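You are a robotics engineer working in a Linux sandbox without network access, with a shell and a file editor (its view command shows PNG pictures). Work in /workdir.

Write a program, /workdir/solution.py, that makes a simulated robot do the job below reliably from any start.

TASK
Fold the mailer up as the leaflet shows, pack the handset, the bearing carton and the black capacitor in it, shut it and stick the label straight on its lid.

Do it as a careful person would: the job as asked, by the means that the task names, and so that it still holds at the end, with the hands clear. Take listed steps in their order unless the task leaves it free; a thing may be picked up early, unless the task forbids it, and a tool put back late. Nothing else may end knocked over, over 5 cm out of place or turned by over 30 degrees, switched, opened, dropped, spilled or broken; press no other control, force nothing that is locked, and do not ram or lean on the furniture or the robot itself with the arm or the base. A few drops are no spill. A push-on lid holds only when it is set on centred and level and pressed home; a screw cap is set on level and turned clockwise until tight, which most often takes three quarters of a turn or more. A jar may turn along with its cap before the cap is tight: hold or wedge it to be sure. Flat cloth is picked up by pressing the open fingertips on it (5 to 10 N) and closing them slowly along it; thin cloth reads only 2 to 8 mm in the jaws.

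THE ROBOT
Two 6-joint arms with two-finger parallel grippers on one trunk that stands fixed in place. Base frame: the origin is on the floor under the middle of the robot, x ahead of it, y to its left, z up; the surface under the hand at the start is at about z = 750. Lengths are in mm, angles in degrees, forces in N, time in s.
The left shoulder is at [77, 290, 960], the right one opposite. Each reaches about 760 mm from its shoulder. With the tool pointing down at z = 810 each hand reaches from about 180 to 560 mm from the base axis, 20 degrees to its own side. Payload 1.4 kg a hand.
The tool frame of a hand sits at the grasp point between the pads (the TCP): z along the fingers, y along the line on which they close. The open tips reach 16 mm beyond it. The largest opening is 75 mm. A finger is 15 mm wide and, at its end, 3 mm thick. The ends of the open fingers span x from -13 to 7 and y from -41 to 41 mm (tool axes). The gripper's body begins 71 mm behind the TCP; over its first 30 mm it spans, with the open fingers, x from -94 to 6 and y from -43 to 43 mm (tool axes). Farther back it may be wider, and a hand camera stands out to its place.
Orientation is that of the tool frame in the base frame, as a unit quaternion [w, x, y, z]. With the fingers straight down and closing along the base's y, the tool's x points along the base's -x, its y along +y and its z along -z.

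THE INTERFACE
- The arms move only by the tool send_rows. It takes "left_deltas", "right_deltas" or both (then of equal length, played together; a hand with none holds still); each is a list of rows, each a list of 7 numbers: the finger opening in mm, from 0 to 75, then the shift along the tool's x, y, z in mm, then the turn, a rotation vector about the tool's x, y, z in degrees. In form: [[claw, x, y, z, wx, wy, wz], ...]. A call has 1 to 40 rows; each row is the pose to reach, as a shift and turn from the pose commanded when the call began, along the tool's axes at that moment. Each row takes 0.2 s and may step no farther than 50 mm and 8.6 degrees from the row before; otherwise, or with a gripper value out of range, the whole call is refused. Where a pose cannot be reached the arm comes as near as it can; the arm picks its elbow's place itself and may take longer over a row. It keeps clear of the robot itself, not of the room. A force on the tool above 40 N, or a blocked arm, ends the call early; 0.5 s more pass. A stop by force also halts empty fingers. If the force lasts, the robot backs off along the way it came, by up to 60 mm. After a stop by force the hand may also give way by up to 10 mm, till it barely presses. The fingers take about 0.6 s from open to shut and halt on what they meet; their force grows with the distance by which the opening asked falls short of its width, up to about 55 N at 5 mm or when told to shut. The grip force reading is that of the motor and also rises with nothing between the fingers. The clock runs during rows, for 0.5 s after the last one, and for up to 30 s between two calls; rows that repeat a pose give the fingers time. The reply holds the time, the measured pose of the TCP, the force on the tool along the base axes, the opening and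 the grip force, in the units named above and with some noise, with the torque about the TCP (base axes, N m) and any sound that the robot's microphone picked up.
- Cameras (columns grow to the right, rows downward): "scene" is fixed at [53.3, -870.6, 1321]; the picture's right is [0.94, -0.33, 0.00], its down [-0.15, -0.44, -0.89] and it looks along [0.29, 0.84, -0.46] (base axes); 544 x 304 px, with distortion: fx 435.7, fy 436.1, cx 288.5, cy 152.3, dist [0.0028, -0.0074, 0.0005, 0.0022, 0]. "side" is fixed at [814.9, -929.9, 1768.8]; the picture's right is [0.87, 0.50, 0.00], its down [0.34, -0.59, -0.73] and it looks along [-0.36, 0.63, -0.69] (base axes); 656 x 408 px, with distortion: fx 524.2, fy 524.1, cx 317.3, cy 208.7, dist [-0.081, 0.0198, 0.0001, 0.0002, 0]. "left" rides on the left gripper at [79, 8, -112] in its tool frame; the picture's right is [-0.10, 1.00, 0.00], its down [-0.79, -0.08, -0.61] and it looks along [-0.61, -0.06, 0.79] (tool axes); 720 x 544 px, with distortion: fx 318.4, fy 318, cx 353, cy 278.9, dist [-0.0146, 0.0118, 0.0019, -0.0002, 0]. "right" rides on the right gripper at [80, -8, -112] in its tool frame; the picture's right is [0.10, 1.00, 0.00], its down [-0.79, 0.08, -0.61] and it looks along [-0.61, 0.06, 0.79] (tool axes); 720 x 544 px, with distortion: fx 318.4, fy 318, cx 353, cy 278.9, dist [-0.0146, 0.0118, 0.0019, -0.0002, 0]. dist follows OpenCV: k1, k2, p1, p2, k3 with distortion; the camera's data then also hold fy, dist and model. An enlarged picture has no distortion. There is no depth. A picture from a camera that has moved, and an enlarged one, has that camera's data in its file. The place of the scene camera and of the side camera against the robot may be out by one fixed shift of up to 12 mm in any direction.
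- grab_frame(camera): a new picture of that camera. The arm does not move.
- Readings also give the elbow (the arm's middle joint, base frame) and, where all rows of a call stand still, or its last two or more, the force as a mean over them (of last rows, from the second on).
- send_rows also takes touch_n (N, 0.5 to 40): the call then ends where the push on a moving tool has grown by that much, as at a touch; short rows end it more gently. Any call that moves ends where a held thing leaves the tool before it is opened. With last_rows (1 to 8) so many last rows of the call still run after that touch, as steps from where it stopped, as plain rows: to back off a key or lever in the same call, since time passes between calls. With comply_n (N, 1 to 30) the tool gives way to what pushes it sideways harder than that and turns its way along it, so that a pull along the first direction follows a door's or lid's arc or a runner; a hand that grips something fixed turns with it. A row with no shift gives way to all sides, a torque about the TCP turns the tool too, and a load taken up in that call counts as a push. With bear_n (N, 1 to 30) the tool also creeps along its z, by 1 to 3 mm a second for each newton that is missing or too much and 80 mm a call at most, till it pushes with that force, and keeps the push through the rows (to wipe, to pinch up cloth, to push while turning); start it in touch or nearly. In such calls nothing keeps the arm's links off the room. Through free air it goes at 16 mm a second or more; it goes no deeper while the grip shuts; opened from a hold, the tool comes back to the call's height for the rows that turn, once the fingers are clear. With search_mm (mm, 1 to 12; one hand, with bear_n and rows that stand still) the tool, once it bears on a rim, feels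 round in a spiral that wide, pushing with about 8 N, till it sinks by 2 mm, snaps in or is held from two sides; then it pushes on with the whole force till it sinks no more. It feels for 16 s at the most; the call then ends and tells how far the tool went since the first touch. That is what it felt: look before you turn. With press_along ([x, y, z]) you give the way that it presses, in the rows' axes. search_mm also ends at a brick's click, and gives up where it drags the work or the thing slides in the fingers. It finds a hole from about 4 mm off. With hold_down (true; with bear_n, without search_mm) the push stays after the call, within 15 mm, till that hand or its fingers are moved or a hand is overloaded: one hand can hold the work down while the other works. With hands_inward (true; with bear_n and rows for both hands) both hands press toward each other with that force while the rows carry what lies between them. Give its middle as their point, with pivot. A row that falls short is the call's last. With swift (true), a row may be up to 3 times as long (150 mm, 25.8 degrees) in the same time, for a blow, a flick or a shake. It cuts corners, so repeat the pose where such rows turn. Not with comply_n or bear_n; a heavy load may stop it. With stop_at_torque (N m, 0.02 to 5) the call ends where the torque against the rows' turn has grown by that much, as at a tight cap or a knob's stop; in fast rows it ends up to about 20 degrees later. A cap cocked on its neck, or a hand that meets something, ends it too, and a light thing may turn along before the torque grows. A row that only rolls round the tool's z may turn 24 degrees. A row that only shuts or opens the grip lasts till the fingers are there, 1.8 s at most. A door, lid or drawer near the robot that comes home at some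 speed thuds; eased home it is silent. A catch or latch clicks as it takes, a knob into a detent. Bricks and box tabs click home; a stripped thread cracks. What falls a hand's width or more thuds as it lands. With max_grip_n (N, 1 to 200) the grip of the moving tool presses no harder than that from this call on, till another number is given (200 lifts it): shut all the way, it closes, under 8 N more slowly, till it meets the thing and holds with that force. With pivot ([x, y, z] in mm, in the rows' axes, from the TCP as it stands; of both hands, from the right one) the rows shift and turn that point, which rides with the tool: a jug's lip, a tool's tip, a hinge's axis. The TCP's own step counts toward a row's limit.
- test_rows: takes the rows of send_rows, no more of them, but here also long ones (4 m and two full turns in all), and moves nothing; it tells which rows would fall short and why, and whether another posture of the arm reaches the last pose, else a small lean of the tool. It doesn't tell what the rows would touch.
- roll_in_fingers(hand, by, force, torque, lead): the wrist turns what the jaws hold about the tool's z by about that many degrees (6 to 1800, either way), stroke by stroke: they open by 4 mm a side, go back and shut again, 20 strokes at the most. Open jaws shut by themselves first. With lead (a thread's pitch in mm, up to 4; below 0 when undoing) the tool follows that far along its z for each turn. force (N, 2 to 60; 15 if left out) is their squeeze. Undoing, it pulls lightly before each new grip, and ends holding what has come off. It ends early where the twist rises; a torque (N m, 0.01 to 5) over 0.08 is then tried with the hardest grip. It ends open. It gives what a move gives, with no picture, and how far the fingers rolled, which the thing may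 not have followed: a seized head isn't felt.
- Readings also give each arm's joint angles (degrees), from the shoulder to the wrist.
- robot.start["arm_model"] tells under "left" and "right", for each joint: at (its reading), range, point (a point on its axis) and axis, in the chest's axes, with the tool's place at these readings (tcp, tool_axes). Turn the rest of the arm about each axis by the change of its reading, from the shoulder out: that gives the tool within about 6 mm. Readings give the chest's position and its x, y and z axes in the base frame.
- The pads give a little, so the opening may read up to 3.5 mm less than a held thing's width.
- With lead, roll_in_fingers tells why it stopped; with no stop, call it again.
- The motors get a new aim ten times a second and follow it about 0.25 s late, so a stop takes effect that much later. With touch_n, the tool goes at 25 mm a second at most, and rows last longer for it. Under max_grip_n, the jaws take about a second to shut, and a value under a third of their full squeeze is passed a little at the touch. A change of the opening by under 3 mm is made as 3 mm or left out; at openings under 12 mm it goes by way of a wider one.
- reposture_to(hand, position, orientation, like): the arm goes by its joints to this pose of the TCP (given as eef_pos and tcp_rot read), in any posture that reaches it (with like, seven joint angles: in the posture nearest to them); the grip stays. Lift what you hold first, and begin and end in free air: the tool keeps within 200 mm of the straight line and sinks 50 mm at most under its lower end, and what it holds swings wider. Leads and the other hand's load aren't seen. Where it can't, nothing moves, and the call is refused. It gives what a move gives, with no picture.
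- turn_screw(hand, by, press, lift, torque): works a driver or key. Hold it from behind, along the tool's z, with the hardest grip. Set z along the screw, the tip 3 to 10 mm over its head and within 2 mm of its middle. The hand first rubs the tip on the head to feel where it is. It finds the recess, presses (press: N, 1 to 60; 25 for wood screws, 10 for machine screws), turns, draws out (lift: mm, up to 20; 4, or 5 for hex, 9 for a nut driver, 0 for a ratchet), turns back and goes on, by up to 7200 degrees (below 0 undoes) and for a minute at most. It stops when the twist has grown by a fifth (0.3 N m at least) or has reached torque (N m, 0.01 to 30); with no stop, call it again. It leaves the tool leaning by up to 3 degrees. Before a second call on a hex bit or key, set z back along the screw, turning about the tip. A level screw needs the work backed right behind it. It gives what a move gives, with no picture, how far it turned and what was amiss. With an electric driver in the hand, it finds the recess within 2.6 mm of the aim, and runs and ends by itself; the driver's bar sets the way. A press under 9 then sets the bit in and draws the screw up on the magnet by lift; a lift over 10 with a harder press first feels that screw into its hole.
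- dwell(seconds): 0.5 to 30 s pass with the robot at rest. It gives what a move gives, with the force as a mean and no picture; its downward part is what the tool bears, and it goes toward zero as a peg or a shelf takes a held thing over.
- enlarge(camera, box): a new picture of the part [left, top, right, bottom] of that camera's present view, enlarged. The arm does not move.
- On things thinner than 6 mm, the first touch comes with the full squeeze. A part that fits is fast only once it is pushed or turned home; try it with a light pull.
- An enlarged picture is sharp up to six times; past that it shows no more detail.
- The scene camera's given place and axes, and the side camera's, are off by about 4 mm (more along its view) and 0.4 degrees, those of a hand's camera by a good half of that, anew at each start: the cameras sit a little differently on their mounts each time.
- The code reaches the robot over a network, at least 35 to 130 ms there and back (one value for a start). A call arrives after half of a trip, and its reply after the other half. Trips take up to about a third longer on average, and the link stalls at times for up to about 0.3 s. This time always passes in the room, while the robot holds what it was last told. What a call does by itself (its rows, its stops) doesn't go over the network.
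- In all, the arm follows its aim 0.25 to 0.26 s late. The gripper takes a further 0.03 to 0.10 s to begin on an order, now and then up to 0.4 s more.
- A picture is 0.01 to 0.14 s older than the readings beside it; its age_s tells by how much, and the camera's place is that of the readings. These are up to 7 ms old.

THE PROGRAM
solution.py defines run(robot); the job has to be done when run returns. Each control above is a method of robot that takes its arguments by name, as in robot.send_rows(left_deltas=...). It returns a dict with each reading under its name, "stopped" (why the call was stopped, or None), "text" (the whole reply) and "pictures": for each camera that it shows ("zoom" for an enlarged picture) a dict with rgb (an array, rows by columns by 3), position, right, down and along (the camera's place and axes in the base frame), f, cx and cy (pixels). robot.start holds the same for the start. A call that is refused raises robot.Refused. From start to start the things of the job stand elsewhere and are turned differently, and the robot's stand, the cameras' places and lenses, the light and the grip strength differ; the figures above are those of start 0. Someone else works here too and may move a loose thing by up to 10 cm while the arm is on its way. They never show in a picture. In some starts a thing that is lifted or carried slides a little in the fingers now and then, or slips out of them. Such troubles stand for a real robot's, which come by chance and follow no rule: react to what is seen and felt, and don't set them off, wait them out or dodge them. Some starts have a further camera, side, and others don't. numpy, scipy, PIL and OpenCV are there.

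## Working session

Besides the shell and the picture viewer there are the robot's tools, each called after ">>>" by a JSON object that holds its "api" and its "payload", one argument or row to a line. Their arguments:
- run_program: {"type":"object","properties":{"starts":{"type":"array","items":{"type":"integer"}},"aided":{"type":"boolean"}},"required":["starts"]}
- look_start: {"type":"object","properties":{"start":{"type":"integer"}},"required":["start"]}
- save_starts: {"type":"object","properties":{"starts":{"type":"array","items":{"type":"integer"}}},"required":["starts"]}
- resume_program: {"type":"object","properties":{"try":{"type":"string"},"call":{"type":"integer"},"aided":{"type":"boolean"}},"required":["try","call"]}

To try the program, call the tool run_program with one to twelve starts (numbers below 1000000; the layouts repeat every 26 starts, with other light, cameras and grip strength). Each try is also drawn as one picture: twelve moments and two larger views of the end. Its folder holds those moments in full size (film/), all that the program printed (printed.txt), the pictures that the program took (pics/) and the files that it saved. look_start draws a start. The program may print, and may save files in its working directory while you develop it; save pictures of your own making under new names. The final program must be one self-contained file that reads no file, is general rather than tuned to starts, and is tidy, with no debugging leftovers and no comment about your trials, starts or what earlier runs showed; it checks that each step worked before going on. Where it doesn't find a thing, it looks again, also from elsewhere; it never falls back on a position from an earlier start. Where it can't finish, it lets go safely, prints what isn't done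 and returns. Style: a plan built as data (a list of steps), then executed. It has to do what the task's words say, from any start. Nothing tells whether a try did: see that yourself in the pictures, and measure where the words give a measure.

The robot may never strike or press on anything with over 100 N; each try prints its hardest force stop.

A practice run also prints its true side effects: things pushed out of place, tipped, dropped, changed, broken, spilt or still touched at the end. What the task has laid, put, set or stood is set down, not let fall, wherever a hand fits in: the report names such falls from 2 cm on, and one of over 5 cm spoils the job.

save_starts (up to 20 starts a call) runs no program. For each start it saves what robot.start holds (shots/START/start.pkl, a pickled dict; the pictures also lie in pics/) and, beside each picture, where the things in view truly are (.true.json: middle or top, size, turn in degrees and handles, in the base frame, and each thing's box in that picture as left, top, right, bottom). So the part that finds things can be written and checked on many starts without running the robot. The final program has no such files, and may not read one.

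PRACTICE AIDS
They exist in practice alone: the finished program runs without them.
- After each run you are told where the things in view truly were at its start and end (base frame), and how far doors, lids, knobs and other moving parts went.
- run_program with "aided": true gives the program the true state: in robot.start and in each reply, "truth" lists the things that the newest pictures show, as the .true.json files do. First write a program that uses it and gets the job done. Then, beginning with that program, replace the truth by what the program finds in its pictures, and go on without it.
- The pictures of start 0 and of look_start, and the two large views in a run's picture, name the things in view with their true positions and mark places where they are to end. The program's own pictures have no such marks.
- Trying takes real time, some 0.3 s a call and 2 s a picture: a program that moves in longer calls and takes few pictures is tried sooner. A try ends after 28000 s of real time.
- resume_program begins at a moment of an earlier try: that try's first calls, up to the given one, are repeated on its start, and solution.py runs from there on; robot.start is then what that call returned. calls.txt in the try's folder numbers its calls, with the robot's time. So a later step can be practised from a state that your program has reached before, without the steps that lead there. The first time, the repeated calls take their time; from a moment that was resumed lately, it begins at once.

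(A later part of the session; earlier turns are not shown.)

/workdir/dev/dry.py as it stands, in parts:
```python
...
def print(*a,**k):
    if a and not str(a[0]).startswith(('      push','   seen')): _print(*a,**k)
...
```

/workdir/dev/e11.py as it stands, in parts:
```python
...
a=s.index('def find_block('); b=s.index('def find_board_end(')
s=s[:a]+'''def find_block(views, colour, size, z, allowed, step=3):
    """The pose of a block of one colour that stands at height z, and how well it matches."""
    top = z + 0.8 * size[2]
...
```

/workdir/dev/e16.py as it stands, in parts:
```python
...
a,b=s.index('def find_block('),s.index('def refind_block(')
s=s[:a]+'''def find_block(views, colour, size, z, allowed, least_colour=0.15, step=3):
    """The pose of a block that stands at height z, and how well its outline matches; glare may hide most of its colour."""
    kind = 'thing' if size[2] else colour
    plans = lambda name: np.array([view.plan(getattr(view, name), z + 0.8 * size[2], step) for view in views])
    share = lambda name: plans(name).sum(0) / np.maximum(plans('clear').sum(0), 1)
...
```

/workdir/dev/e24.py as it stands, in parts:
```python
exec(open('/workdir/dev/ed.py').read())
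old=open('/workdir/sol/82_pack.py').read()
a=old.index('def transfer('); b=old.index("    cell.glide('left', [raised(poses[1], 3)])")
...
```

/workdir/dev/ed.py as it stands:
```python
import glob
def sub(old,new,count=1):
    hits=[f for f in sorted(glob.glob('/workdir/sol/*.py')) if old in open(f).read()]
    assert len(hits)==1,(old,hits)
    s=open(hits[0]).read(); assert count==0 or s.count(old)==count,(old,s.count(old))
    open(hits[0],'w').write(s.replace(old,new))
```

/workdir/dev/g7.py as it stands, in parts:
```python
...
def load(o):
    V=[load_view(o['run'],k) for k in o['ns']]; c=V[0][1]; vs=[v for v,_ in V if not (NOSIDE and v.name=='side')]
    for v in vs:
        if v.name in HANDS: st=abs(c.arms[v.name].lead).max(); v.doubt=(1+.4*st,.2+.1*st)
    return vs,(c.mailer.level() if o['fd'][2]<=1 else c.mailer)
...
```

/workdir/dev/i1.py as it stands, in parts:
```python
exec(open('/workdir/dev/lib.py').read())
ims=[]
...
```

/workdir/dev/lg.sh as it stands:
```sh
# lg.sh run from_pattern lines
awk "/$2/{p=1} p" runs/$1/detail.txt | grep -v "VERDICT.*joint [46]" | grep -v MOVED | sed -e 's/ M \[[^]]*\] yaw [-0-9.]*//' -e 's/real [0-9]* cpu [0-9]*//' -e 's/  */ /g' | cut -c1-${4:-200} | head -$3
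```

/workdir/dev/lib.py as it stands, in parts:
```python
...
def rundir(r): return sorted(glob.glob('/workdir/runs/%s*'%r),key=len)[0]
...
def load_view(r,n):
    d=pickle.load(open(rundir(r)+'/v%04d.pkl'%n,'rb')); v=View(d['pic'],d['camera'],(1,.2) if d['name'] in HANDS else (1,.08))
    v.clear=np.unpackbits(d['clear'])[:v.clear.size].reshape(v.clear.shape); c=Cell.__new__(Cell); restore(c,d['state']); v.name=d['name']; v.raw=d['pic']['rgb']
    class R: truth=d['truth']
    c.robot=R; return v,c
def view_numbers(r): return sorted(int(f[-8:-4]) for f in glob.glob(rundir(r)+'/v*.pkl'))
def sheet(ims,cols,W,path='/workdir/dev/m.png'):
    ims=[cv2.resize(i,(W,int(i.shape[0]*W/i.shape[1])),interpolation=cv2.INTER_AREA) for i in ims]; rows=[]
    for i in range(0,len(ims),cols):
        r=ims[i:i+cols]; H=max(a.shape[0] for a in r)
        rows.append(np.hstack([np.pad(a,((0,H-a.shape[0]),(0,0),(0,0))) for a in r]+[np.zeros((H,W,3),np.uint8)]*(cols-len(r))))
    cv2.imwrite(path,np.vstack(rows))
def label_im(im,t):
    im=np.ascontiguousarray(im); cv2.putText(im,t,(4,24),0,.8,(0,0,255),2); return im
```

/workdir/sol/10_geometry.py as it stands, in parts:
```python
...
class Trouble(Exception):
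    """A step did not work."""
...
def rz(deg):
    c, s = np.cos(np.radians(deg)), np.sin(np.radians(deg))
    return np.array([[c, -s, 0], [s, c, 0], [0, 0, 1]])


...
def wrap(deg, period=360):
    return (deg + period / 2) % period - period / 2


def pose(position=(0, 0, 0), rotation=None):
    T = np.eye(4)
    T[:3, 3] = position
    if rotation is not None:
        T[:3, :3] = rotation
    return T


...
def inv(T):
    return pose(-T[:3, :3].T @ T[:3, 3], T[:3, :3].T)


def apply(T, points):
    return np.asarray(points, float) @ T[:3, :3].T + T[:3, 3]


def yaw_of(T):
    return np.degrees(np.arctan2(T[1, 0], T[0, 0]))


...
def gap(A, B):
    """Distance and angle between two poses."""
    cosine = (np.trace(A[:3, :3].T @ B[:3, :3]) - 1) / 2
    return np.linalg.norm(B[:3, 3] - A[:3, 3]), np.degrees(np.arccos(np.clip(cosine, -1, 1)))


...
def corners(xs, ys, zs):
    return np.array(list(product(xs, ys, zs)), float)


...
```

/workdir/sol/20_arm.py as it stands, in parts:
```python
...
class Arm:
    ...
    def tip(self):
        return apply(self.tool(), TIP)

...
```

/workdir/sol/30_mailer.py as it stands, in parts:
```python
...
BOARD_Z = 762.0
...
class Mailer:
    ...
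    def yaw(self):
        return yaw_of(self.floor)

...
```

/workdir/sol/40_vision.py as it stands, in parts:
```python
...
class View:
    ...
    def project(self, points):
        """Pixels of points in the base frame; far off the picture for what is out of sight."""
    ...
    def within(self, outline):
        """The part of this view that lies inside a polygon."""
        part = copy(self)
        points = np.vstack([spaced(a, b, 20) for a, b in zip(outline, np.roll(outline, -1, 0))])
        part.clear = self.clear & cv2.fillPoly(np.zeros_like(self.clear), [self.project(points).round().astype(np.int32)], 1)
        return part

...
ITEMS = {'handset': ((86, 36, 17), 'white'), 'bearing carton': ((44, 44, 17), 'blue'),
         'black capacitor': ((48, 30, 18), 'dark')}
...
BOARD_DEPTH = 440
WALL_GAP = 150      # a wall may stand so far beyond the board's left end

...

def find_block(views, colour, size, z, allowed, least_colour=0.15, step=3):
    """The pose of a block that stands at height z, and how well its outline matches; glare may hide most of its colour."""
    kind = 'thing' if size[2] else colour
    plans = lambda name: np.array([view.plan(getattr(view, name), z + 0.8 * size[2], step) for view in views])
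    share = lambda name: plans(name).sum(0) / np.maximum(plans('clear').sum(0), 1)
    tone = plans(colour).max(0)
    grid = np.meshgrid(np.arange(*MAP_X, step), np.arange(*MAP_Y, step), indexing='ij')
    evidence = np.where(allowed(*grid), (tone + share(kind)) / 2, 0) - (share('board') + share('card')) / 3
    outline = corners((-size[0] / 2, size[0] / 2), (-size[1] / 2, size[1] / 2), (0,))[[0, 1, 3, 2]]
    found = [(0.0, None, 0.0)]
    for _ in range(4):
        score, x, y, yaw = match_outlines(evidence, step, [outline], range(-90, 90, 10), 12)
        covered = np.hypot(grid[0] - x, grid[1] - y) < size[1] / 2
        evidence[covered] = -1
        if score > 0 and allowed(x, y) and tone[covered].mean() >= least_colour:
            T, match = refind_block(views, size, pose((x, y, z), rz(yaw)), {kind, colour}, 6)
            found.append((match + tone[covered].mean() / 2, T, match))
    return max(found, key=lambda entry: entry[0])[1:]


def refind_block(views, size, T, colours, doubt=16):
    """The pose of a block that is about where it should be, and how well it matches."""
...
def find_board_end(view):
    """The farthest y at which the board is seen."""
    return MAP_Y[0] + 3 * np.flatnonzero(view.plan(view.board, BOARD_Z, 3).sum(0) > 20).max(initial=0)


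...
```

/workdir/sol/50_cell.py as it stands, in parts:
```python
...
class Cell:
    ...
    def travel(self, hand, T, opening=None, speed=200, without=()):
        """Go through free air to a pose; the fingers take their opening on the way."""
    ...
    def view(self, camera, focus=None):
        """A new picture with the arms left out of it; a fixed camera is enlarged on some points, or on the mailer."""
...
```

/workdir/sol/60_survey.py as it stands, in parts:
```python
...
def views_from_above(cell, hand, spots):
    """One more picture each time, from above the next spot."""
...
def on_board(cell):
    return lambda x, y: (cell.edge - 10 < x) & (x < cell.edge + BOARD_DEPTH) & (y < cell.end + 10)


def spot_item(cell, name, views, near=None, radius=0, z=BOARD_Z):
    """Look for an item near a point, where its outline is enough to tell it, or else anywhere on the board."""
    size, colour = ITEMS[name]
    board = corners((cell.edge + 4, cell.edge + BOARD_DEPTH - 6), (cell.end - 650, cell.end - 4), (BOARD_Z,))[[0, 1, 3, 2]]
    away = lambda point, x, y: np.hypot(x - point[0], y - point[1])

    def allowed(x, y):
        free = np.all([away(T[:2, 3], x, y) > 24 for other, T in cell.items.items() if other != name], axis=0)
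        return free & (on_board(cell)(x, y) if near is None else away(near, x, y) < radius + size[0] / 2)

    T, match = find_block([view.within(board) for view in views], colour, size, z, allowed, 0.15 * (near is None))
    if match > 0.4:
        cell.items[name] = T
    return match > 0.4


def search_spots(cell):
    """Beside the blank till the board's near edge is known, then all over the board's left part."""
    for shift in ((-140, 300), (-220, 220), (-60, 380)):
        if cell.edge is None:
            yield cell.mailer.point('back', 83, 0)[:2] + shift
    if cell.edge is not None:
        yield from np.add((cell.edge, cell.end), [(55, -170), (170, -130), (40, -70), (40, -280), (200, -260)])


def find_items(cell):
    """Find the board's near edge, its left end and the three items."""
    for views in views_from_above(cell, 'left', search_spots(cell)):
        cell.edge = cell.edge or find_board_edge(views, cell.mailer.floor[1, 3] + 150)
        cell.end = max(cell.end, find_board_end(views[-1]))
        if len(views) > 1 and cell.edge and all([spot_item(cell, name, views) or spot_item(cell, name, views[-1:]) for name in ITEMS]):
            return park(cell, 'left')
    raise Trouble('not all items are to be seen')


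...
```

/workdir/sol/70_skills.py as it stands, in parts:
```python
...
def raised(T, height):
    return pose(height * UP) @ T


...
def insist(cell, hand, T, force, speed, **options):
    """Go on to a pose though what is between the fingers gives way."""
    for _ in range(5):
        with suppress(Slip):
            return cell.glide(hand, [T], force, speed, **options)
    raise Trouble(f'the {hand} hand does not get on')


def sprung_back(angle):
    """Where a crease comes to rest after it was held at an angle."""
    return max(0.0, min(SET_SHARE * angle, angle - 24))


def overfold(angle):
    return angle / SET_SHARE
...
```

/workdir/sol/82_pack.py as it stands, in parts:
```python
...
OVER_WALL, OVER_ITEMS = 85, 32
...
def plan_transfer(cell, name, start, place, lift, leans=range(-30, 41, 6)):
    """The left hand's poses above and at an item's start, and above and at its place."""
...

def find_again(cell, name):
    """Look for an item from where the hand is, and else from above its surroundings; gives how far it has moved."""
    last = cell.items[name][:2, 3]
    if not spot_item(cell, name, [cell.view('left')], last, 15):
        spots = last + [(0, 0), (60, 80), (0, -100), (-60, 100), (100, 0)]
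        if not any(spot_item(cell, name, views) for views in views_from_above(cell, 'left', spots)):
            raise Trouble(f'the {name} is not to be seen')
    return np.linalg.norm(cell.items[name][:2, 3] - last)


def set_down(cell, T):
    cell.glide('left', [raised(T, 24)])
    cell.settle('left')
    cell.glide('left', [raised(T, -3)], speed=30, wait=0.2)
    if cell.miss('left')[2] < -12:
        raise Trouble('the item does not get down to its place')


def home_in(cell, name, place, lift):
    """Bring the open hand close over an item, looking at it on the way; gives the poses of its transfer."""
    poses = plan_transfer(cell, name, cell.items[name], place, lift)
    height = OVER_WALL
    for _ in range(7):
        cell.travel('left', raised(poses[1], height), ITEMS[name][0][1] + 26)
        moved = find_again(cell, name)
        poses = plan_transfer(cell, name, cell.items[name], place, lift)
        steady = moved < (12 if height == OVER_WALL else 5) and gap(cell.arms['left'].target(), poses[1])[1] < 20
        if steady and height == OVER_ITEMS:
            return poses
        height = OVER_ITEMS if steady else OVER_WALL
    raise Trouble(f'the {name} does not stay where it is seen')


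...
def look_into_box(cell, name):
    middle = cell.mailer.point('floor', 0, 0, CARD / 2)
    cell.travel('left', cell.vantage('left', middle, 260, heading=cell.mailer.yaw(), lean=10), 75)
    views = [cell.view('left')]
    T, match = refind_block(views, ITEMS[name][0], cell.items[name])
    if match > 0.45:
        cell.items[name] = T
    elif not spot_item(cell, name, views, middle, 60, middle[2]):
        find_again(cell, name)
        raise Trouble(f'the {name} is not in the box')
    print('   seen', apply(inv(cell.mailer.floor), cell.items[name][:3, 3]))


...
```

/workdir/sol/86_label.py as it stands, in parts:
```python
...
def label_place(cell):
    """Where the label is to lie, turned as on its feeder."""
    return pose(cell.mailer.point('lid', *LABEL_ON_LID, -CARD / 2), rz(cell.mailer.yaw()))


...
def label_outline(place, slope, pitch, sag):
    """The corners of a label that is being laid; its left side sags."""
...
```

```bash
cd /workdir && cat > dev/e27.py <<'EOF'
import sys; sys.path.insert(0,'/workdir/dev')
from ed import sub
sub('''def find_block(views, colour, size, z, allowed, least_colour=0.15, step=3):
    """The pose of a block that stands at height z, and how well its outline matches; glare may hide most of its colour."""''',
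'''def find_block(views, colour, size, z, allowed, step=3):
    """The pose of a block that stands at height z, and how well its outline matches; in glare a dark one may look white."""''')
sub("""tone[covered].mean() >= least_colour:""","""(colour == 'dark' or tone[covered].mean() > 0.15):""")
sub("""WALL_GAP = 150 ""","""GOOD_MATCH = 0.52
WALL_GAP = 150 """)
s=open('/workdir/sol/60_survey.py').read()
i=s.index('def spot_item('); j=s.index('def search_spots(')
s=s[:i]+'''def covers(T, size, x, y, margin):
    """Whether points lie within a margin around a block."""
    along, across = (T[0, k] * (x - T[0, 3]) + T[1, k] * (y - T[1, 3]) for k in (0, 1))
    return (abs(along) < size[0] / 2 + margin) & (abs(across) < size[1] / 2 + margin)


def note_item(cell, name, T, match):
    if match > GOOD_MATCH:
        cell.items[name] = T
    return match > GOOD_MATCH


def track_item(cell, name, views):
    """Look for an item about where it should be."""
    size, colour = ITEMS[name]
    return note_item(cell, name, *refind_block(views, size, cell.items[name], ('thing', colour)))


def spot_item(cell, name, views, area=None, z=BOARD_Z):
    """Look for an item in an area, or else anywhere on the board, but not where the others are."""
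    size, colour = ITEMS[name]
    board = corners((cell.edge + 4, cell.edge + BOARD_DEPTH - 6), (cell.end - 650, cell.end - 4), (BOARD_Z,))[[0, 1, 3, 2]]
    taken = lambda x, y: np.any([covers(T, ITEMS[other][0], x, y, 4) for other, T in cell.items.items() if other != name], axis=0)
    allowed = lambda x, y: (area or on_board(cell))(x, y) & ~taken(x, y)
    return note_item(cell, name, *find_block([view.within(board) for view in views], colour, size, z, allowed))


'''+s[j:]
open('/workdir/sol/60_survey.py','w').write(s)
sub("""        cell.end = max(cell.end, find_board_end(views[-1]))
""","""        cell.end, cell.items = max(cell.end, find_board_end(views[-1])), {}
""")
sub("""    if match > 0.4:
        cell.label = pose(label[:3, 3], rz(wrap(yaw_of(label), 90)))
    return match > 0.4""","""    if match > GOOD_MATCH:
        cell.label = pose(label[:3, 3], rz(wrap(yaw_of(label), 90)))
    return match > GOOD_MATCH""")
s=open('/workdir/sol/82_pack.py').read()
i=s.index('def find_again('); j=s.index('def set_down(')
s=s[:i]+'''def find_again(cell, name):
    """Look for an item from where the hand is, and else from above its surroundings."""
    views = [cell.view('left')]
    if not (track_item(cell, name, views) or spot_item(cell, name, views)):
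        spots = cell.items[name][:2, 3] + [(0, 0), (60, 80), (0, -100), (-60, 100), (100, 0)]
        if not any(track_item(cell, name, views[-1:]) or spot_item(cell, name, views) for views in views_from_above(cell, 'left', spots)):
            raise Trouble(f'the {name} is not to be seen')


'''+s[j:]
i=s.index('    poses = plan_transfer(cell, name, cell.items[name], place, lift)\n    height = OVER_WALL'); j=s.index("    raise Trouble(f'the {name} does not stay")
s=s[:i]+'''    for _ in range(5):
        start = cell.items[name]
        poses = plan_transfer(cell, name, start, place, lift)
        follow = lambda T: cell.items[name] @ inv(start) @ T
        for height in (OVER_WALL, OVER_ITEMS):
            cell.travel('left', raised(follow(poses[1]), height), ITEMS[name][0][1] + 26)
            find_again(cell, name)
            if max(gap(start, cell.items[name])) > 12:
                break
        else:
            return *map(follow, poses[:2]), *poses[2:]
'''+s[j:]
open('/workdir/sol/82_pack.py','w').write(s)
sub("""    T, match = refind_block(views, ITEMS[name][0], cell.items[name])
    if match > 0.45:
        cell.items[name] = T
    elif not spot_item(cell, name, views, middle, 60, middle[2]):
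""","""    if not (track_item(cell, name, views) or spot_item(cell, name, views, partial(covers, cell.mailer.floor, (112, 160), margin=0), middle[2])):
""")
EOF
python3 dev/e27.py; head -20 sol/10_geometry.py; cat sol/86_label.py sol/84_shut.py
```

```text
"""Fold the mailer, pack it, shut it and label it.

The arms are first calibrated against the flat blank. Every crease is then folded well past
its place, so that it springs back to where it belongs and no hand has to hold it there.
Lengths are in mm, angles in degrees, forces in N; a pose is a 4 x 4 matrix in the base frame.
"""
import re
from collections import namedtuple
from contextlib import suppress
from copy import copy
from functools import lru_cache
from itertools import product

import cv2
import numpy as np
from scipy.ndimage import map_coordinates
from scipy.optimize import least_squares
from scipy.spatial import ConvexHull, cKDTree
from scipy.spatial.transform import Rotation

# ---------------------------------------------------------------------------- the label

LABEL_ON_LID = (173.5, -19)
LABEL_BEND = np.array([-LABEL / 6, 0, 0])      # the label bends up here, about where it leaves its feeder
LABEL_TAIL = LABEL / 2 - LABEL_BEND[0]
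LABEL_PRESS = 7
PEEL = ((15, 8), (20, 16), (20, 24), (15, 34), (5, 48), (0, 85))      # curl and lift


def label_place(cell):
    """Where the label is to lie, turned as on its feeder."""
    return pose(cell.mailer.point('lid', *LABEL_ON_LID, -CARD / 2), rz(cell.mailer.yaw()))


def corner_grip(pitch, flip, heading, x=-33, y=-35):
    """The tool on the label's near right corner, which is bent up by a pitch, in the label's frame."""
    return about(LABEL_BEND, ry(pitch)) @ at((x, y, 0), rz(heading) @ [[0, 0, 1], [flip, 0, 0], [0, flip, 0]])


def peeling(label, curl, lift):
    """The frame of the pinched corner, curled up toward the label's middle and lifted."""
    return label @ pose((lift / 4, lift / 8, lift)) @ about((0, -LABEL / 6, 0), rx(-curl))


def laying(place, slope):
    """The label's frame while its far edge is on its place and the rest still slopes."""
    return place @ pose((LABEL_TAIL * (1 - np.cos(np.radians(slope))), 0, LABEL_TAIL * np.sin(np.radians(slope))))


def label_outline(place, slope, pitch, sag):
    """The corners of a label that is being laid; its left side sags."""
    points = []
    for y, less in ((-LABEL / 2, 0), (LABEL / 2, sag)):
        bend = laying(place, slope - less)
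        points += [apply(place, (LABEL / 2, y, 0)), apply(bend, LABEL_BEND + (0, y, 0)),
                   apply(bend @ about(LABEL_BEND, ry(pitch)), (-LABEL / 2, y, 0))]
    return np.array(points)


def plan_labelling(cell):
    """The grip that serves both to peel the label and to lay it."""
    grips = list(product((34, 40, 48, 56), (1, -1), range(0, 76, 15)))
    place = label_place(cell)
    frames = [pose(shift) @ cell.label for shift in ((-30, 0, -12), (0, 0, -10), ZERO)]
    frames += [peeling(cell.label, *stage) for stage in ((30, 8), *PEEL[1::2])] + [raised(laying(place, 55), 14), place]
    scenes = [cell.obstacles('right', without=('other hand', 'label'))] * len(frames)
    poses = cell.choose('right', grips, lambda grip, k: frames[k] @ corner_grip(*grip), scenes, [30] * 3 + [0] * (len(frames) - 4) + [10],
                        penalties=np.array([abs(pitch - 40) / 4 + abs(heading - 30) / 10 for pitch, _, heading in grips]))
    return min(grips, key=lambda grip: gap(place @ corner_grip(*grip), poses[-1])[1])


def peel_label(cell):
    """Pinch the label's overhanging corner and peel it off the feeder; where it holds, the corner is curled more."""
    find_label(cell)
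    chosen = plan_labelling(cell)
    place, grip = label_place(cell), corner_grip(*chosen)
    over = [pose((0, 30, height)) @ place @ grip for height in (0, 60, 120)]
    cell.travel('left', cell.vantage('left', place[:3, 3] + 25 * UP, 290, cell.mailer.yaw() - 100, 32, beside=swept_by(cell, 'right', over)))
    cell.travel('right', pose((-30, 0, -12)) @ cell.label @ grip, 30)
    cell.settle('right', 2, 1)
    cell.glide('right', [raised(cell.label @ grip, -10), cell.label @ grip], speed=40)
    cell.grip('right', 0, PINCH_FORCE, 1.0)
    for curl, lift in PEEL:
        for more in (0, 15, -25, 15):
            insist(cell, 'right', peeling(cell.label, curl + more, lift) @ grip, ZERO, 30 + lift / 3)
            tipinfo(cell, 'right')
            if cell.miss('right')[2] < 11:
                break
        else:
            raise Trouble('the label does not come off')
    cell.label_grip = chosen
    cell.look(['left'], {'lid': 2}, (8, 8, 0.3, 0.2, 0.2, 3))


def label_offset(cell, hand, slope, pitch):
    """How far from its place the label's far edge lies on the lid, as a shift and turn in the label's frame."""
    place, views = label_place(cell), [cell.view(hand)]
    offset = lambda p: pose((p[0], p[1], 0), rz(p[2]))
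    match = lambda p: match_solid(views, 'white', label_outline(place @ offset(p), slope, pitch, p[3] * (slope > 0)))
    guess = max(product(range(-15, 16, 5), range(-15, 16, 5), range(-18, 19, 6), (0,)), key=match)
    found, value = climb(lambda p: match(p) - 0.0004 * p[3] ** 2, guess, (3, 3, 3, 3), 5)
    print('   label', found, value)
    if value < 0.4:
        raise Trouble('the label is not on the lid')
    return offset(found)


def lay_label(cell):
    """Set the label's far edge on the lid, slide it to its place by sight and let the rest down."""
    if cell.label_grip is None:
        return
    grip, pitch = corner_grip(*cell.label_grip), cell.label_grip[0]
    place = label_place(cell) @ pose((-4, 0, 0))
    insist(cell, 'right', raised(laying(place, 55), 20) @ grip, ZERO, 90)
    cell.settle('right')
    for slope in (55, 40, 28):
        insist(cell, 'right', laying(place, slope) @ grip, None, 40)
    for _ in range(4):
        insist(cell, 'right', laying(place, 18) @ grip, None, 30)
        cell.settle('right')
        offset = label_offset(cell, 'left', 18, pitch)
        place = place @ inv(offset)
        report(cell)
        if np.less(gap(offset, np.eye(4)), (1.5, 1)).all():
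            break
    insist(cell, 'right', laying(place, 0) @ grip, None, 25, wait=0.4)


def press_spots(cell, spots, last_force=0):
    """Press the label on at these spots with the left fingertips; with a last force they stay on the last one."""
    points = apply(label_place(cell), np.c_[spots, np.zeros(len(spots))])
    rotations, forces = leaning(cell, (0, 15, 30, 42)), np.outer([LABEL_PRESS] * (len(spots) - 1) + [max(LABEL_PRESS, last_force)], -UP)
    poses = cell.choose('left', rotations, lambda R, k: standing(points[k], R), [cell.obstacles('left')] * len(points),
                        penalties=np.array([10 * (1 + R[2, 2]) for R in rotations]), forces=forces)
    cell.travel('left', raised(poses[0], 30), 0)
    for T, force in zip(poses, forces):
        cell.glide('left', [raised(T, 16), raised(T, 3)], ZERO, 70)
        cell.glide('left', [T, T], [ZERO, force], 40, wait=0.2)
        tipinfo(cell, 'left')
        if T is not poses[-1] or not last_force:
            lift_off(cell, 'left', 16)


def stick_label(cell):
    """Press the label's far part on and hold it down while the fingers come off its glue."""
    if cell.label_grip is not None:
        press_spots(cell, [(33, 0), (33, 33), (33, -33), (0, 33), (0, 0), (6, -20)], 12)
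        cell.grip('right', 10)
        insist(cell, 'right', backed(cell.arms['right'].target(), 48), ZERO, 25)
        cell.label_grip = None
        snap(cell, 'released', ('side',))
        lift_off(cell, 'left', 16)


def smooth_label(cell):
    """Press the label's near part on, and see that it lies on the lid."""
    watch(cell, 'right')
    press_spots(cell, [(-33, 0), (-33, -33), (-33, 33)])
    watch(cell, 'left')
    cell.look(HANDS, {'lid': 4})
    label_offset(cell, 'left', 0, 0)
    cell.labelled = True
# ---------------------------------------------------------------------------- shutting the lid

LID_PARTS = {'back': 2, 'lid': 4, 'tuck': 4, 'left wing': 4, 'right wing': 4}
FLAPS = {'tuck': ([(273, -38)], 60, 48), 'left wing': ([(180, 118)], 92, 85), 'right wing': ([(180, -118)], 92, 85)}
FLAP_LEANS = (30, 45, 57, 70, 82)


def look_at_box(cell):
    for hand in HANDS:
        watch(cell, hand)
    cell.look(HANDS, {'front': 2} | LID_PARTS, (12, 12, 0.3, 0.2, 0.2, 6))


def hold_lid(cell, hand, panel):
    """Steady the upright lid, through its flat wing or by its folded tuck, and press the box onto the board."""
    s, opening = SIGN[hand], 36 if panel == 'tuck' else 58
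    if panel == 'tuck':
        bends = cell.mailer.angles['tuck'] - np.array([0, 8, 16])
        grip = pinch_poses(cell, hand, 'tuck', (253, 15 * s), [cell.mailer], 180 + s * np.arange(0, 51, 10), list(bends),
                           opening=opening)[1]
    else:
        bends = [95 - cell.mailer.angles['back']]
        grip = pinch_poses(cell, hand, 'lid', (180, 74 * s), [cell.mailer], -s * np.arange(90, 141, 10), bends, opening=opening,
                           through=(panel,))[1]
        cell.mailer = cell.mailer.folded({'lid': bends[0]})
    pinch(cell, hand, grip, opening)
    cell.grip(hand, 0, 45)
    cell.glide(hand, [grip], -9 * UP)
    cell.look(HANDS, LID_PARTS, (3, 3, 1, 1, 1, 2))


def fold_flap(cell, hand, flap):
    """Fold a flap of the lid over till it stays where it will go into the box."""
    fold_over(cell, hand, flap, *FLAPS[flap], LID_PARTS, 110, rotations=leaning(cell, FLAP_LEANS))


def release_lid(cell, hand):
    cell.glide(hand, [cell.arms[hand].target()], ZERO)
    let_go(cell, hand, 30, 85)
    watch(cell, hand, 110)
    cell.look(HANDS, LID_PARTS)


LID_MOMENT = 150                        # N mm
LID_SPOT, TUCK_SPOT = 180, 272          # near its hinge, the push on the lid also presses the box onto the board
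AJAR, DIPPED, SHUT = 54, 68, 91         # the lid before and after the tuck's edge passes the front wall, and home
TUCKED = 114


def tuck_poses(cell, hand, box):
    """How to push the tuck in under the lid that stands ajar; the last state is that after the lid has dipped."""
    states = stages(box, 'tuck', TUCKED, 15)
    states.append(states[-1].folded({'lid': DIPPED}))
    spots = [(TUCK_SPOT - 14 * (state is states[-1]), 10 * SIGN[hand]) for state in states]
    forces = push_forces(states, 'tuck', spots[0])
    return sweep_poses(cell, hand, 'tuck', spots, states, forces, leaning(cell, (30, 45, 57))), forces, states


def plan_shutting(cell):
    """Which hand presses the lid down and how; the other one first keeps the box from sliding along, then tucks."""
    box = cell.mailer
    ajar = box.folded({'lid': max(AJAR, box.angles['lid'] + 2)})
    states = stages(box, 'lid', ajar.angles['lid'], 15) + [ajar.folded({'lid': lid, 'tuck': 100}) for lid in (DIPPED, SHUT)]
    places = [np.interp(state.angles['lid'], (0, AJAR), (210, LID_SPOT)) for state in states]
    forces = [state.poses['lid'][:3, 2] * LID_MOMENT / (x - 118) for state, x in zip(states, places)]
    for hand in nearer_first(box.floor[:3, 3]):
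        other, s = OTHER[hand], SIGN[hand]
        with suppress(Trouble):
            tucking = swept_by(cell, other, tuck_poses(cell, other, ajar)[0])
            poses = sweep_poses(cell, hand, 'lid', [(x, 10 * s) for x in places], states, forces, beside=tucking)[:-2]
            stop = sweep_poses(cell, other, 'front', (-102, -18 * s), [ajar], [ZERO], leaning(cell, (45, 57, 70)),
                               beside=swept_by(cell, hand, poses))
            return hand, poses, forces[:-2], stop, ajar
    raise Trouble('the hands have no room to shut the lid')


def look_at_lid(cell):
    cell.look(HANDS, {'lid': 6, 'tuck': 8, 'front': 2, 'back': 1}, (6, 6, 0.5, 1, 1, 3))


def turn_on(cell, hand, panel, angle, force):
    """Turn a panel further with the fingertips that rest on it."""
    box, arm = cell.mailer, cell.arms[hand]
    spot = apply(inv(box.poses[panel]), arm.tip())
    states = stages(box, panel, angle, 12)[1:]
    poses = [pose(state.point(panel, *spot) - arm.tip()) @ arm.tool() for state in states]
    push_through(cell, hand, poses, [force * state.poses[panel][:3, 2] for state in states], 40, 4)
    cell.mailer = states[-1]


def bring_to(cell, hand, panel, angle, force, within=3):
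    """Turn a panel of the lid on till it is seen at an angle."""
    for _ in range(3):
        if abs(cell.mailer.angles[panel] - angle) < within:
            return
        turn_on(cell, hand, panel, angle, force)
        look_at_lid(cell)
    if abs(cell.mailer.angles[panel] - angle) > 1.6 * within:
        raise Trouble(f'the {panel} does not follow the {hand} hand')


def lower_lid(cell):
    """Press the lid down till it stands ajar; gives the hand that holds it there."""
    hand, poses, forces, stop, ajar = plan_shutting(cell)
    other = OTHER[hand]
    cell.approach(other, stop[0], 0)
    cell.glide(other, stop[1:])
    cell.settle(other)
    cell.travel(hand, poses[0], 0)
    cell.glide(hand, poses[1:3])
    cell.glide(other, stop[-1:], 1.5 * ajar.floor[:3, 0])
    push_through(cell, hand, poses[3:], forces[1:], 40, 4)
    cell.mailer = ajar
    cell.glide(other, stop[1::-1], ZERO)
    watch(cell, other, 70)
    look_at_lid(cell)
    bring_to(cell, hand, 'lid', AJAR, 2)
    return hand


def shut_lid(cell):
    """Lower the lid with one hand, steer its tuck in behind the front wall with the other, and push it home."""
    if cell.mailer.angles['lid'] > DIPPED - 4:
        return
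    hand = lower_lid(cell)
    other = OTHER[hand]
    poses, forces, states = tuck_poses(cell, other, cell.mailer)
    cell.travel(other, poses[0], 0)
    cell.glide(other, poses[1:3])
    push_through(cell, other, poses[3:-1], forces[1:-1], 40, 4)
    cell.mailer = states[-2]
    look_at_lid(cell)
    bring_to(cell, other, 'tuck', TUCKED, 2.5)
    bring_to(cell, hand, 'lid', DIPPED, 4)
    cell.glide(other, [backed(pose(-8 * cell.mailer.floor[:3, 0]) @ cell.arms[other].target(), 40)], ZERO)
    watch(cell, other, 70)
    push_home(cell, hand)


def push_home(cell, hand):
    turn_on(cell, hand, 'lid', SHUT, 3)
    cell.mailer = cell.mailer.folded({'tuck': 89})
    cell.glide(hand, [cell.arms[hand].target()], -6 * UP, wait=4)
    lift_off(cell, hand, 50)
    watch(cell, hand)
    cell.look(HANDS, {'lid': 8}, (8, 8, 0.5, 0.5, 0.5, 4))


def press_lid(cell):
    """Push the lid home again if it has risen."""
    box = cell.mailer
    if DIPPED - 4 < box.angles['lid'] < SHUT - 3:
        hand = nearer_first(box.floor[:3, 3])[0]
        come_down(cell, hand, pin_pose(cell, hand, [box.point('lid', 205, 0, -CARD / 2)], without=('lid',)), 1, most=25)
        push_home(cell, hand)
```

```bash
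cd /workdir && sed -i 's/^from functools import lru_cache$/from functools import lru_cache, partial/' sol/10_geometry.py; bash dev/lg.sh 081_start11 "== 51 " 40 260; for s in 0 1 5 9 13; do echo; echo S$s; grep -E "^   label|^== 5[1-4]" runs/081_start$s/detail.txt; done
```

```text
== 51 peel_label (call 1211)
 VERDICT 1220 right hand would fall short: row 16, 17, 18, 19, 20, 21 (row 16: the arm would meet the robot's body; short by 3.0 mm and 4.0 degrees; no clear posture reaches the last pose from here; it does with th
 VERDICT 1221 right hand would fall short: row 16, 17, 18, 19, 20, 21 (row 16: the arm would meet the robot's body; short by 2.0 mm and 4.0 degrees; no clear posture reaches the last pose from here; it does with th
FAILED OutOfReach("right hand would fall short: row 16, 17, 18, 19, 20, 21 (row 16: the arm would meet the robot's body; short by 2.0 mm and 4.0 degrees; no clear posture reaches the last pose from here; it does with the tool turned by [-13.0, 8.0, 0.0] degree
 [1221 ] l tip(m) [ 9.2 97.2 175.8] miss [-0.5 -1.4 0.8] F [ 3.9 0.7 -0.7] w 0.0
 [1221 ] r tip(m) [-196.9 -178.5 147.6] miss [1.8 2.3 2.1] F [ 1.2 -1.4 -0.9] w 0.0
 [1225 t1131 fail] (true [426.7 1. 763. ] 1 tilt 0) front 90/? back 90/91 lid 93/91 tuck 89/89 LW 93/93 RW 90/?
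Trying to peel the label off its feeder: right hand would fall short: row 16, 17, 18, 19, 20, 21 (row 16: the arm would meet the robot's body; short by 2.0 mm and 4.0 degrees; no clear posture reaches the last pose from here; it does with the tool turned by [-
 [1241 t1139 recovered] (true [426.7 1. 763. ] 1 tilt 0) front 90/? back 90/? lid 93/? tuck 89/? LW 93/93 RW 90/88
== 51 peel_label (call 1241)
 VERDICT 1250 right hand would fall short: row 16, 17, 18, 19, 20, 21 (row 16: the arm would meet the robot's body; short by 3.0 mm and 5.0 degrees; no clear posture reaches the last pose from here; it does with th
 VERDICT 1251 right hand would fall short: row 16, 17, 18, 19, 20, 21 (row 16: the arm would meet the robot's body; short by 3.0 mm and 4.0 degrees; no clear posture reaches the last pose from here; it does with th
FAILED OutOfReach("right hand would fall short: row 16, 17, 18, 19, 20, 21 (row 16: the arm would meet the robot's body; short by 3.0 mm and 4.0 degrees; no clear posture reaches the last pose from here; it does with the tool turned by [-13.0, 8.0, 0.0] degree
 [1251 ] l tip(m) [ 9.2 98.1 170.3] miss [ 0. -1.8 5.8] F [1.8 0.3 0.3] w 0.0
 [1251 ] r tip(m) [-195.1 -178.1 147.4] miss [1.3 2.1 3.3] F [-0.8 -2.1 -1.1] w 30.0
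 [1255 t1148 fail] (true [426.7 1. 763. ] 1 tilt 0) front 90/? back 90/91 lid 93/91 tuck 89/89 LW 93/93 RW 90/?
Trying to peel the label off its feeder: right hand would fall short: row 16, 17, 18, 19, 20, 21 (row 16: the arm would meet the robot's body; short by 3.0 mm and 4.0 degrees; no clear posture reaches the last pose from here; it does with the tool turned by [-
 [1271 t1156 recovered] (true [426.7 1. 763. ] 1 tilt 0) front 90/? back 90/? lid 93/? tuck 89/? LW 93/93 RW 90/88
Not done: peel the label off its feeder; stick the label on the lid; leave the lid shut.
 [1280 t1166 end] (true [426.7 1. 763. ] 1 tilt 0) front 90/? back 90/? lid 93/? tuck 89/? LW 93/? RW 90/?

S0
== 51 peel_label  (call 1165)
== 52 lay_label  (call 1196)
   label [-5.6  5.  -0.6  3.4] 0.6595076209068298
   label [0.9 2.  0.6 0.6] 0.6789167901039124
   label [-1.3  0.  -1.9 -1.1] 0.7196728309631347
   label [-0.8  2.  -1.1  0.6] 0.6510126372337341
== 53 stick_label  (call 1238)
== 54 smooth_label  (call 1282)
   label [ 1.1 -3.9  1.3  0. ] 0.8936963081359863

S1
== 51 peel_label  (call 1161)
== 52 lay_label  (call 1192)
   label [-4.8  0.9 -1.9  0.6] 0.5821189661979675
   label [0.4 2.4 0.2 1.5] 0.5858516994476318
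   label [ 0.   2.6 -1.5 -2.2] 0.5844643794059753
   label [ 0.  -0.4  0.  -2.2] 0.6155953489303588
== 53 stick_label  (call 1224)
== 54 smooth_label  (call 1268)
   label [ 0.  -9.8  2.8  0. ] 0.6742128729820251

S5
== 51 peel_label  (call 1068)
== 52 lay_label  (call 1099)
   label [-5.   0.8 -0.8  1.5] 0.6772285405158996
   label [-0.9  1.1  0.2  2.2] 0.7138700567245483
== 53 stick_label  (call 1127)
== 54 smooth_label  (call 1171)
   label [-2.2 -2.6 -0.8  0. ] 0.9230674505233765

S9
== 51 peel_label  (call 1098)
== 52 lay_label  (call 1127)
   label [ 0.   8.1 -7.1 -0.8] 0.4784438089370728
   label [-0.4  0.   1.7  0. ] 0.5699532628059387
   label [ 1.8 -0.2  0.2 -2.4] 0.5667534409523011
   label [-3.2  0.2 -1.7 -1.1] 0.5603628477096557
== 53 stick_label  (call 1167)
== 54 smooth_label  (call 1211)
   label [-0.6 -7.4  6.8  0. ] 0.8172187209129333

S13
== 51 peel_label  (call 1190)
== 52 lay_label  (call 1223)
   label [-10.6   0.   -0.8   1.3] 0.5857113271713257
   label [ 2.8  5.  -3.4 -0.2] 0.5820497912406921
   label [ 0.  -0.9 -0.2 -1.3] 0.5864326029777527
== 53 stick_label  (call 1256)
== 54 smooth_label  (call 1300)
   label [-0.4 -2.9  2.1  0. ] 0.8349006772041321
```

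```bash
cd /workdir && cat > dev/i2.py <<'EOF'
exec(open('/workdir/dev/lib.py').read())
for r in sys.argv[1:]:
  n0=pickle.load(open(rundir(r)+'/ck52.pkl','rb'))['n']; print(r)
  for n in view_numbers(r):
    if n<n0-3: continue
    v,c=load_view(r,n); T={t['name']:t for t in c.robot.truth}
    if 'label' in T:
        t=T['label']; P=inv(label_place(c)); a=c.arms['right']
        print(n,v.name,apply(P,apply(c.to_world,t['centre'])),'yaw %.1f'%wrap(t['yaw']+yaw_of(c.to_world)-c.mailer.yaw(),90),'tilt',t['tilt'],'size',t.get('size'),'box yaw true-belief %.1f'%(wrap(T['mailer']['yaw']+yaw_of(c.to_world)-c.mailer.yaw(),90) if 'mailer' in T else np.nan),'tip',apply(P,a.tip()),c.label_grip)
EOF
python3 dev/i2.py 081_start9 081_start1 081_start13
```

```text
081_start9
1125 left [ 113.3 -278.5   76.1] yaw 5.4 tilt 54 size [100.0, 100.0, 0.0] box yaw true-belief 0.4 tip [  90.1 -316.   107.5] (40, -1, 30)
1126 scene [ 112.3 -278.5   76.1] yaw 5.4 tilt 56 size [100.0, 100.0, 0.0] box yaw true-belief 0.4 tip [  90.1 -316.   107.5] (40, -1, 30)
1127 side [ 112.3 -278.5   76.1] yaw 5.4 tilt 56 size [100.0, 100.0, 0.0] box yaw true-belief 0.4 tip [  90.1 -316.   107.5] (40, -1, 30)
1144 left [ 1.6  1.7 17.6] yaw 0.4 tilt 12 size [100.0, 100.0, 0.0] box yaw true-belief 0.4 tip [-31.9 -35.8  26.9] (40, -1, 30)
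1151 left [ 3.5 -4.3 19.6] yaw 8.4 tilt 14 size [100.0, 100.0, 0.0] box yaw true-belief 0.4 tip [-24.3 -47.   29.7] (40, -1, 30)
1158 left [ 5.5 -4.3 20.6] yaw 6.4 tilt 16 size [100.0, 100.0, 0.0] box yaw true-belief 0.4 tip [-24.8 -45.   31.4] (40, -1, 30)
1165 left [ 0.5 -5.3 18.6] yaw 6.4 tilt 13 size [100.0, 100.0, 0.0] box yaw true-belief 0.4 tip [-29.9 -46.4  28.5] (40, -1, 30)
1209 side [ 6.6 -0.3 -0.4] yaw 7.4 tilt 2 size [100.0, 100.0, 0.0] box yaw true-belief 0.4 tip [-55.6 -72.9  39.2] None
1237 left [ 6.6 -0.3 -0.4] yaw 7.4 tilt 2 size [100.0, 100.0, 0.0] box yaw true-belief 0.4 tip [-75.6 -88.1  92.4] None
1238 right [ 6.6 -0.3 -0.4] yaw 7.4 tilt 2 size [100.0, 100.0, 0.0] box yaw true-belief 0.4 tip [-75.6 -88.1  92.4] None
1239 scene [ 6.6 -0.3 -0.4] yaw 7.4 tilt 2 size [100.0, 100.0, 0.0] box yaw true-belief 0.4 tip [-75.6 -88.1  92.4] None
1240 side [ 6.6 -0.3 -0.4] yaw 7.4 tilt 2 size [100.0, 100.0, 0.0] box yaw true-belief 0.4 tip [-75.6 -88.1  92.4] None
1241 left [-0.9 -6.1  0.2] yaw 6.6 tilt 2 size [100.0, 100.0, 0.0] box yaw true-belief -0.4 tip [-84.4 -92.6  93. ] None
1250 side [-0.9 -6.1  0.2] yaw 6.6 tilt 2 size [100.0, 100.0, 0.0] box yaw true-belief -0.4 tip [-112.9 -379.1  125.1] None
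081_start1
1190 left [  -6.7 -358.9   78.5] yaw 4.7 tilt 55 size [100.0, 100.0, 0.0] box yaw true-belief -0.3 tip [ -24.  -393.1  106.3] (40, 1, 30)
1191 scene [  -6.7 -358.9   78.5] yaw 4.7 tilt 55 size [100.0, 100.0, 0.0] box yaw true-belief -0.3 tip [ -24.  -393.1  106.3] (40, 1, 30)
1192 side [  -6.7 -358.9   78.5] yaw 4.7 tilt 54 size [100.0, 100.0, 0.0] box yaw true-belief -0.3 tip [ -24.  -393.1  106.3] (40, 1, 30)
1211 left [-3.1 -1.8 22.3] yaw 0.7 tilt 19 size [100.0, 100.0, 0.0] box yaw true-belief -0.3 tip [-30.5 -35.6  30.4] (40, 1, 30)
1216 left [ 1.9  1.1 22.3] yaw 2.7 tilt 19 size [100.0, 100.0, 0.0] box yaw true-belief -0.3 tip [-23.3 -36.6  30.5] (40, 1, 30)
1219 left [ 0.9 -1.9 21.3] yaw 2.7 tilt 19 size [100.0, 100.0, 0.0] box yaw true-belief -0.3 tip [-24.3 -38.6  30.6] (40, 1, 30)
1222 left [ 0.8 -3.9 22.3] yaw 4.7 tilt 19 size [100.0, 100.0, 0.0] box yaw true-belief -0.3 tip [-22.8 -41.7  30.9] (40, 1, 30)
1266 side [ 0.8 -6.9  1.3] yaw 4.7 tilt 2 size [100.0, 100.0, 0.0] box yaw true-belief 0.7 tip [-56.2 -68.1  37.8] None
1294 left [-0.2 -6.9  1.3] yaw 4.7 tilt 2 size [100.0, 100.0, 0.0] box yaw true-belief 0.7 tip [ -62.3 -117.9   76.7] None
1295 right [-0.2 -6.9  1.3] yaw 4.7 tilt 2 size [100.0, 100.0, 0.0] box yaw true-belief 0.7 tip [ -62.3 -117.9   76.7] None
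1296 scene [-0.2 -6.9  1.3] yaw 4.7 tilt 2 size [100.0, 100.0, 0.0] box yaw true-belief 0.7 tip [ -62.3 -117.9   76.7] None
1297 side [-0.2 -6.9  1.3] yaw 4.7 tilt 2 size [100.0, 100.0, 0.0] box yaw true-belief 0.7 tip [ -62.3 -117.9   76.7] None
1298 left [ -1.2 -10.3   2.5] yaw 3.9 tilt 2 size [100.0, 100.0, 0.0] box yaw true-belief -0.1 tip [ -64.7 -120.5   77.9] None
1307 side [ -1.2 -10.3   2.5] yaw 3.9 tilt 2 size [100.0, 100.0, 0.0] box yaw true-belief -0.1 tip [-108.6 -394.6  125.5] None
081_start13
1221 left [  -4.8 -359.5   78. ] yaw 3.6 tilt 54 size [100.0, 100.0, 0.0] box yaw true-belief -0.4 tip [ -22.5 -394.   105.6] (40, 1, 30)
1222 scene [  -4.8 -359.5   78. ] yaw 3.6 tilt 55 size [100.0, 100.0, 0.0] box yaw true-belief -0.4 tip [ -22.5 -394.   105.6] (40, 1, 30)
1223 side [  -4.8 -359.5   78. ] yaw 3.6 tilt 56 size [100.0, 100.0, 0.0] box yaw true-belief -0.4 tip [ -22.5 -394.   105.6] (40, 1, 30)
1240 left [-5.2 -0.6 22.1] yaw 0.6 tilt 20 size [100.0, 100.0, 0.0] box yaw true-belief -0.4 tip [-30.9 -35.3  30.7] (40, 1, 30)
1247 left [ 4.8  2.1 21.1] yaw 1.6 tilt 19 size [100.0, 100.0, 0.0] box yaw true-belief -0.4 tip [-18.5 -35.1  29.8] (40, 1, 30)
1254 left [ 2.7 -3.8 21.1] yaw 4.6 tilt 19 size [100.0, 100.0, 0.0] box yaw true-belief -0.4 tip [-18.9 -42.5  29.9] (40, 1, 30)
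1298 side [-0.4 -5.8  1.1] yaw 4.6 tilt 2 size [100.0, 100.0, 0.0] box yaw true-belief -0.4 tip [-52.6 -67.9  37.5] None
1326 left [-1.4 -5.7  0.1] yaw 4.6 tilt 2 size [100.0, 100.0, 0.0] box yaw true-belief -0.4 tip [ -76.2 -115.2   69.2] None
1327 right [-1.4 -5.7  0.1] yaw 4.6 tilt 2 size [100.0, 100.0, 0.0] box yaw true-belief -0.4 tip [ -76.2 -115.2   69.2] None
1328 scene [-1.4 -5.7  0.1] yaw 4.6 tilt 2 size [100.0, 100.0, 0.0] box yaw true-belief -0.4 tip [ -76.2 -115.2   69.2] None
1329 side [-1.4 -5.7  0.1] yaw 4.6 tilt 2 size [100.0, 100.0, 0.0] box yaw true-belief -0.4 tip [ -76.2 -115.2   69.2] None
1330 left [-0.1 -3.3 -0.3] yaw 4.7 tilt 2 size [100.0, 100.0, 0.0] box yaw true-belief -0.3 tip [ -74.9 -112.8   68.8] None
1339 side [-0.1 -3.3 -0.3] yaw 4.7 tilt 2 size [100.0, 100.0, 0.0] box yaw true-belief -0.3 tip [-112.3 -400.5  124.2] None
```

```bash
cd /workdir && cat > dev/i3.py <<'EOF'
exec(open('/workdir/dev/lib.py').read())
ims=[]
for r,n in (('081_start9',1144),('081_start9',1165),('081_start1',1211),('081_start1',1222),('081_start13',1240),('081_start13',1254)):
    v,c=load_view(r,n); P=label_place(c); u=v.project(P[None,:3,3]+[0,0,15])[0].astype(int)
    T={t['name']:t for t in c.robot.truth}; t=T['label']; ce=apply(inv(P),apply(c.to_world,t['centre'])); yaw=wrap(t['yaw']+yaw_of(c.to_world)-c.mailer.yaw(),90)
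    k=3; im=cv2.resize(np.pad(v.raw[:,:,::-1],((100,100),(100,100),(0,0)))[u[1]:u[1]+200,u[0]:u[0]+200],None,fx=k,fy=k,interpolation=cv2.INTER_CUBIC)
    o=label_outline(P@pose((ce[0],ce[1],0),rz(yaw)),18,40,0)[[0,1,2,5,4,3]]
    cv2.polylines(im,[((v.project(o)-u+100.5)*k).astype(np.int32)],True,(0,0,255),1); ims.append(label_im(im,'%s %d'%(r[-2:],n)))
sheet(ims,3,600)
EOF
python3 dev/i3.py
```

```text
(no output)
```

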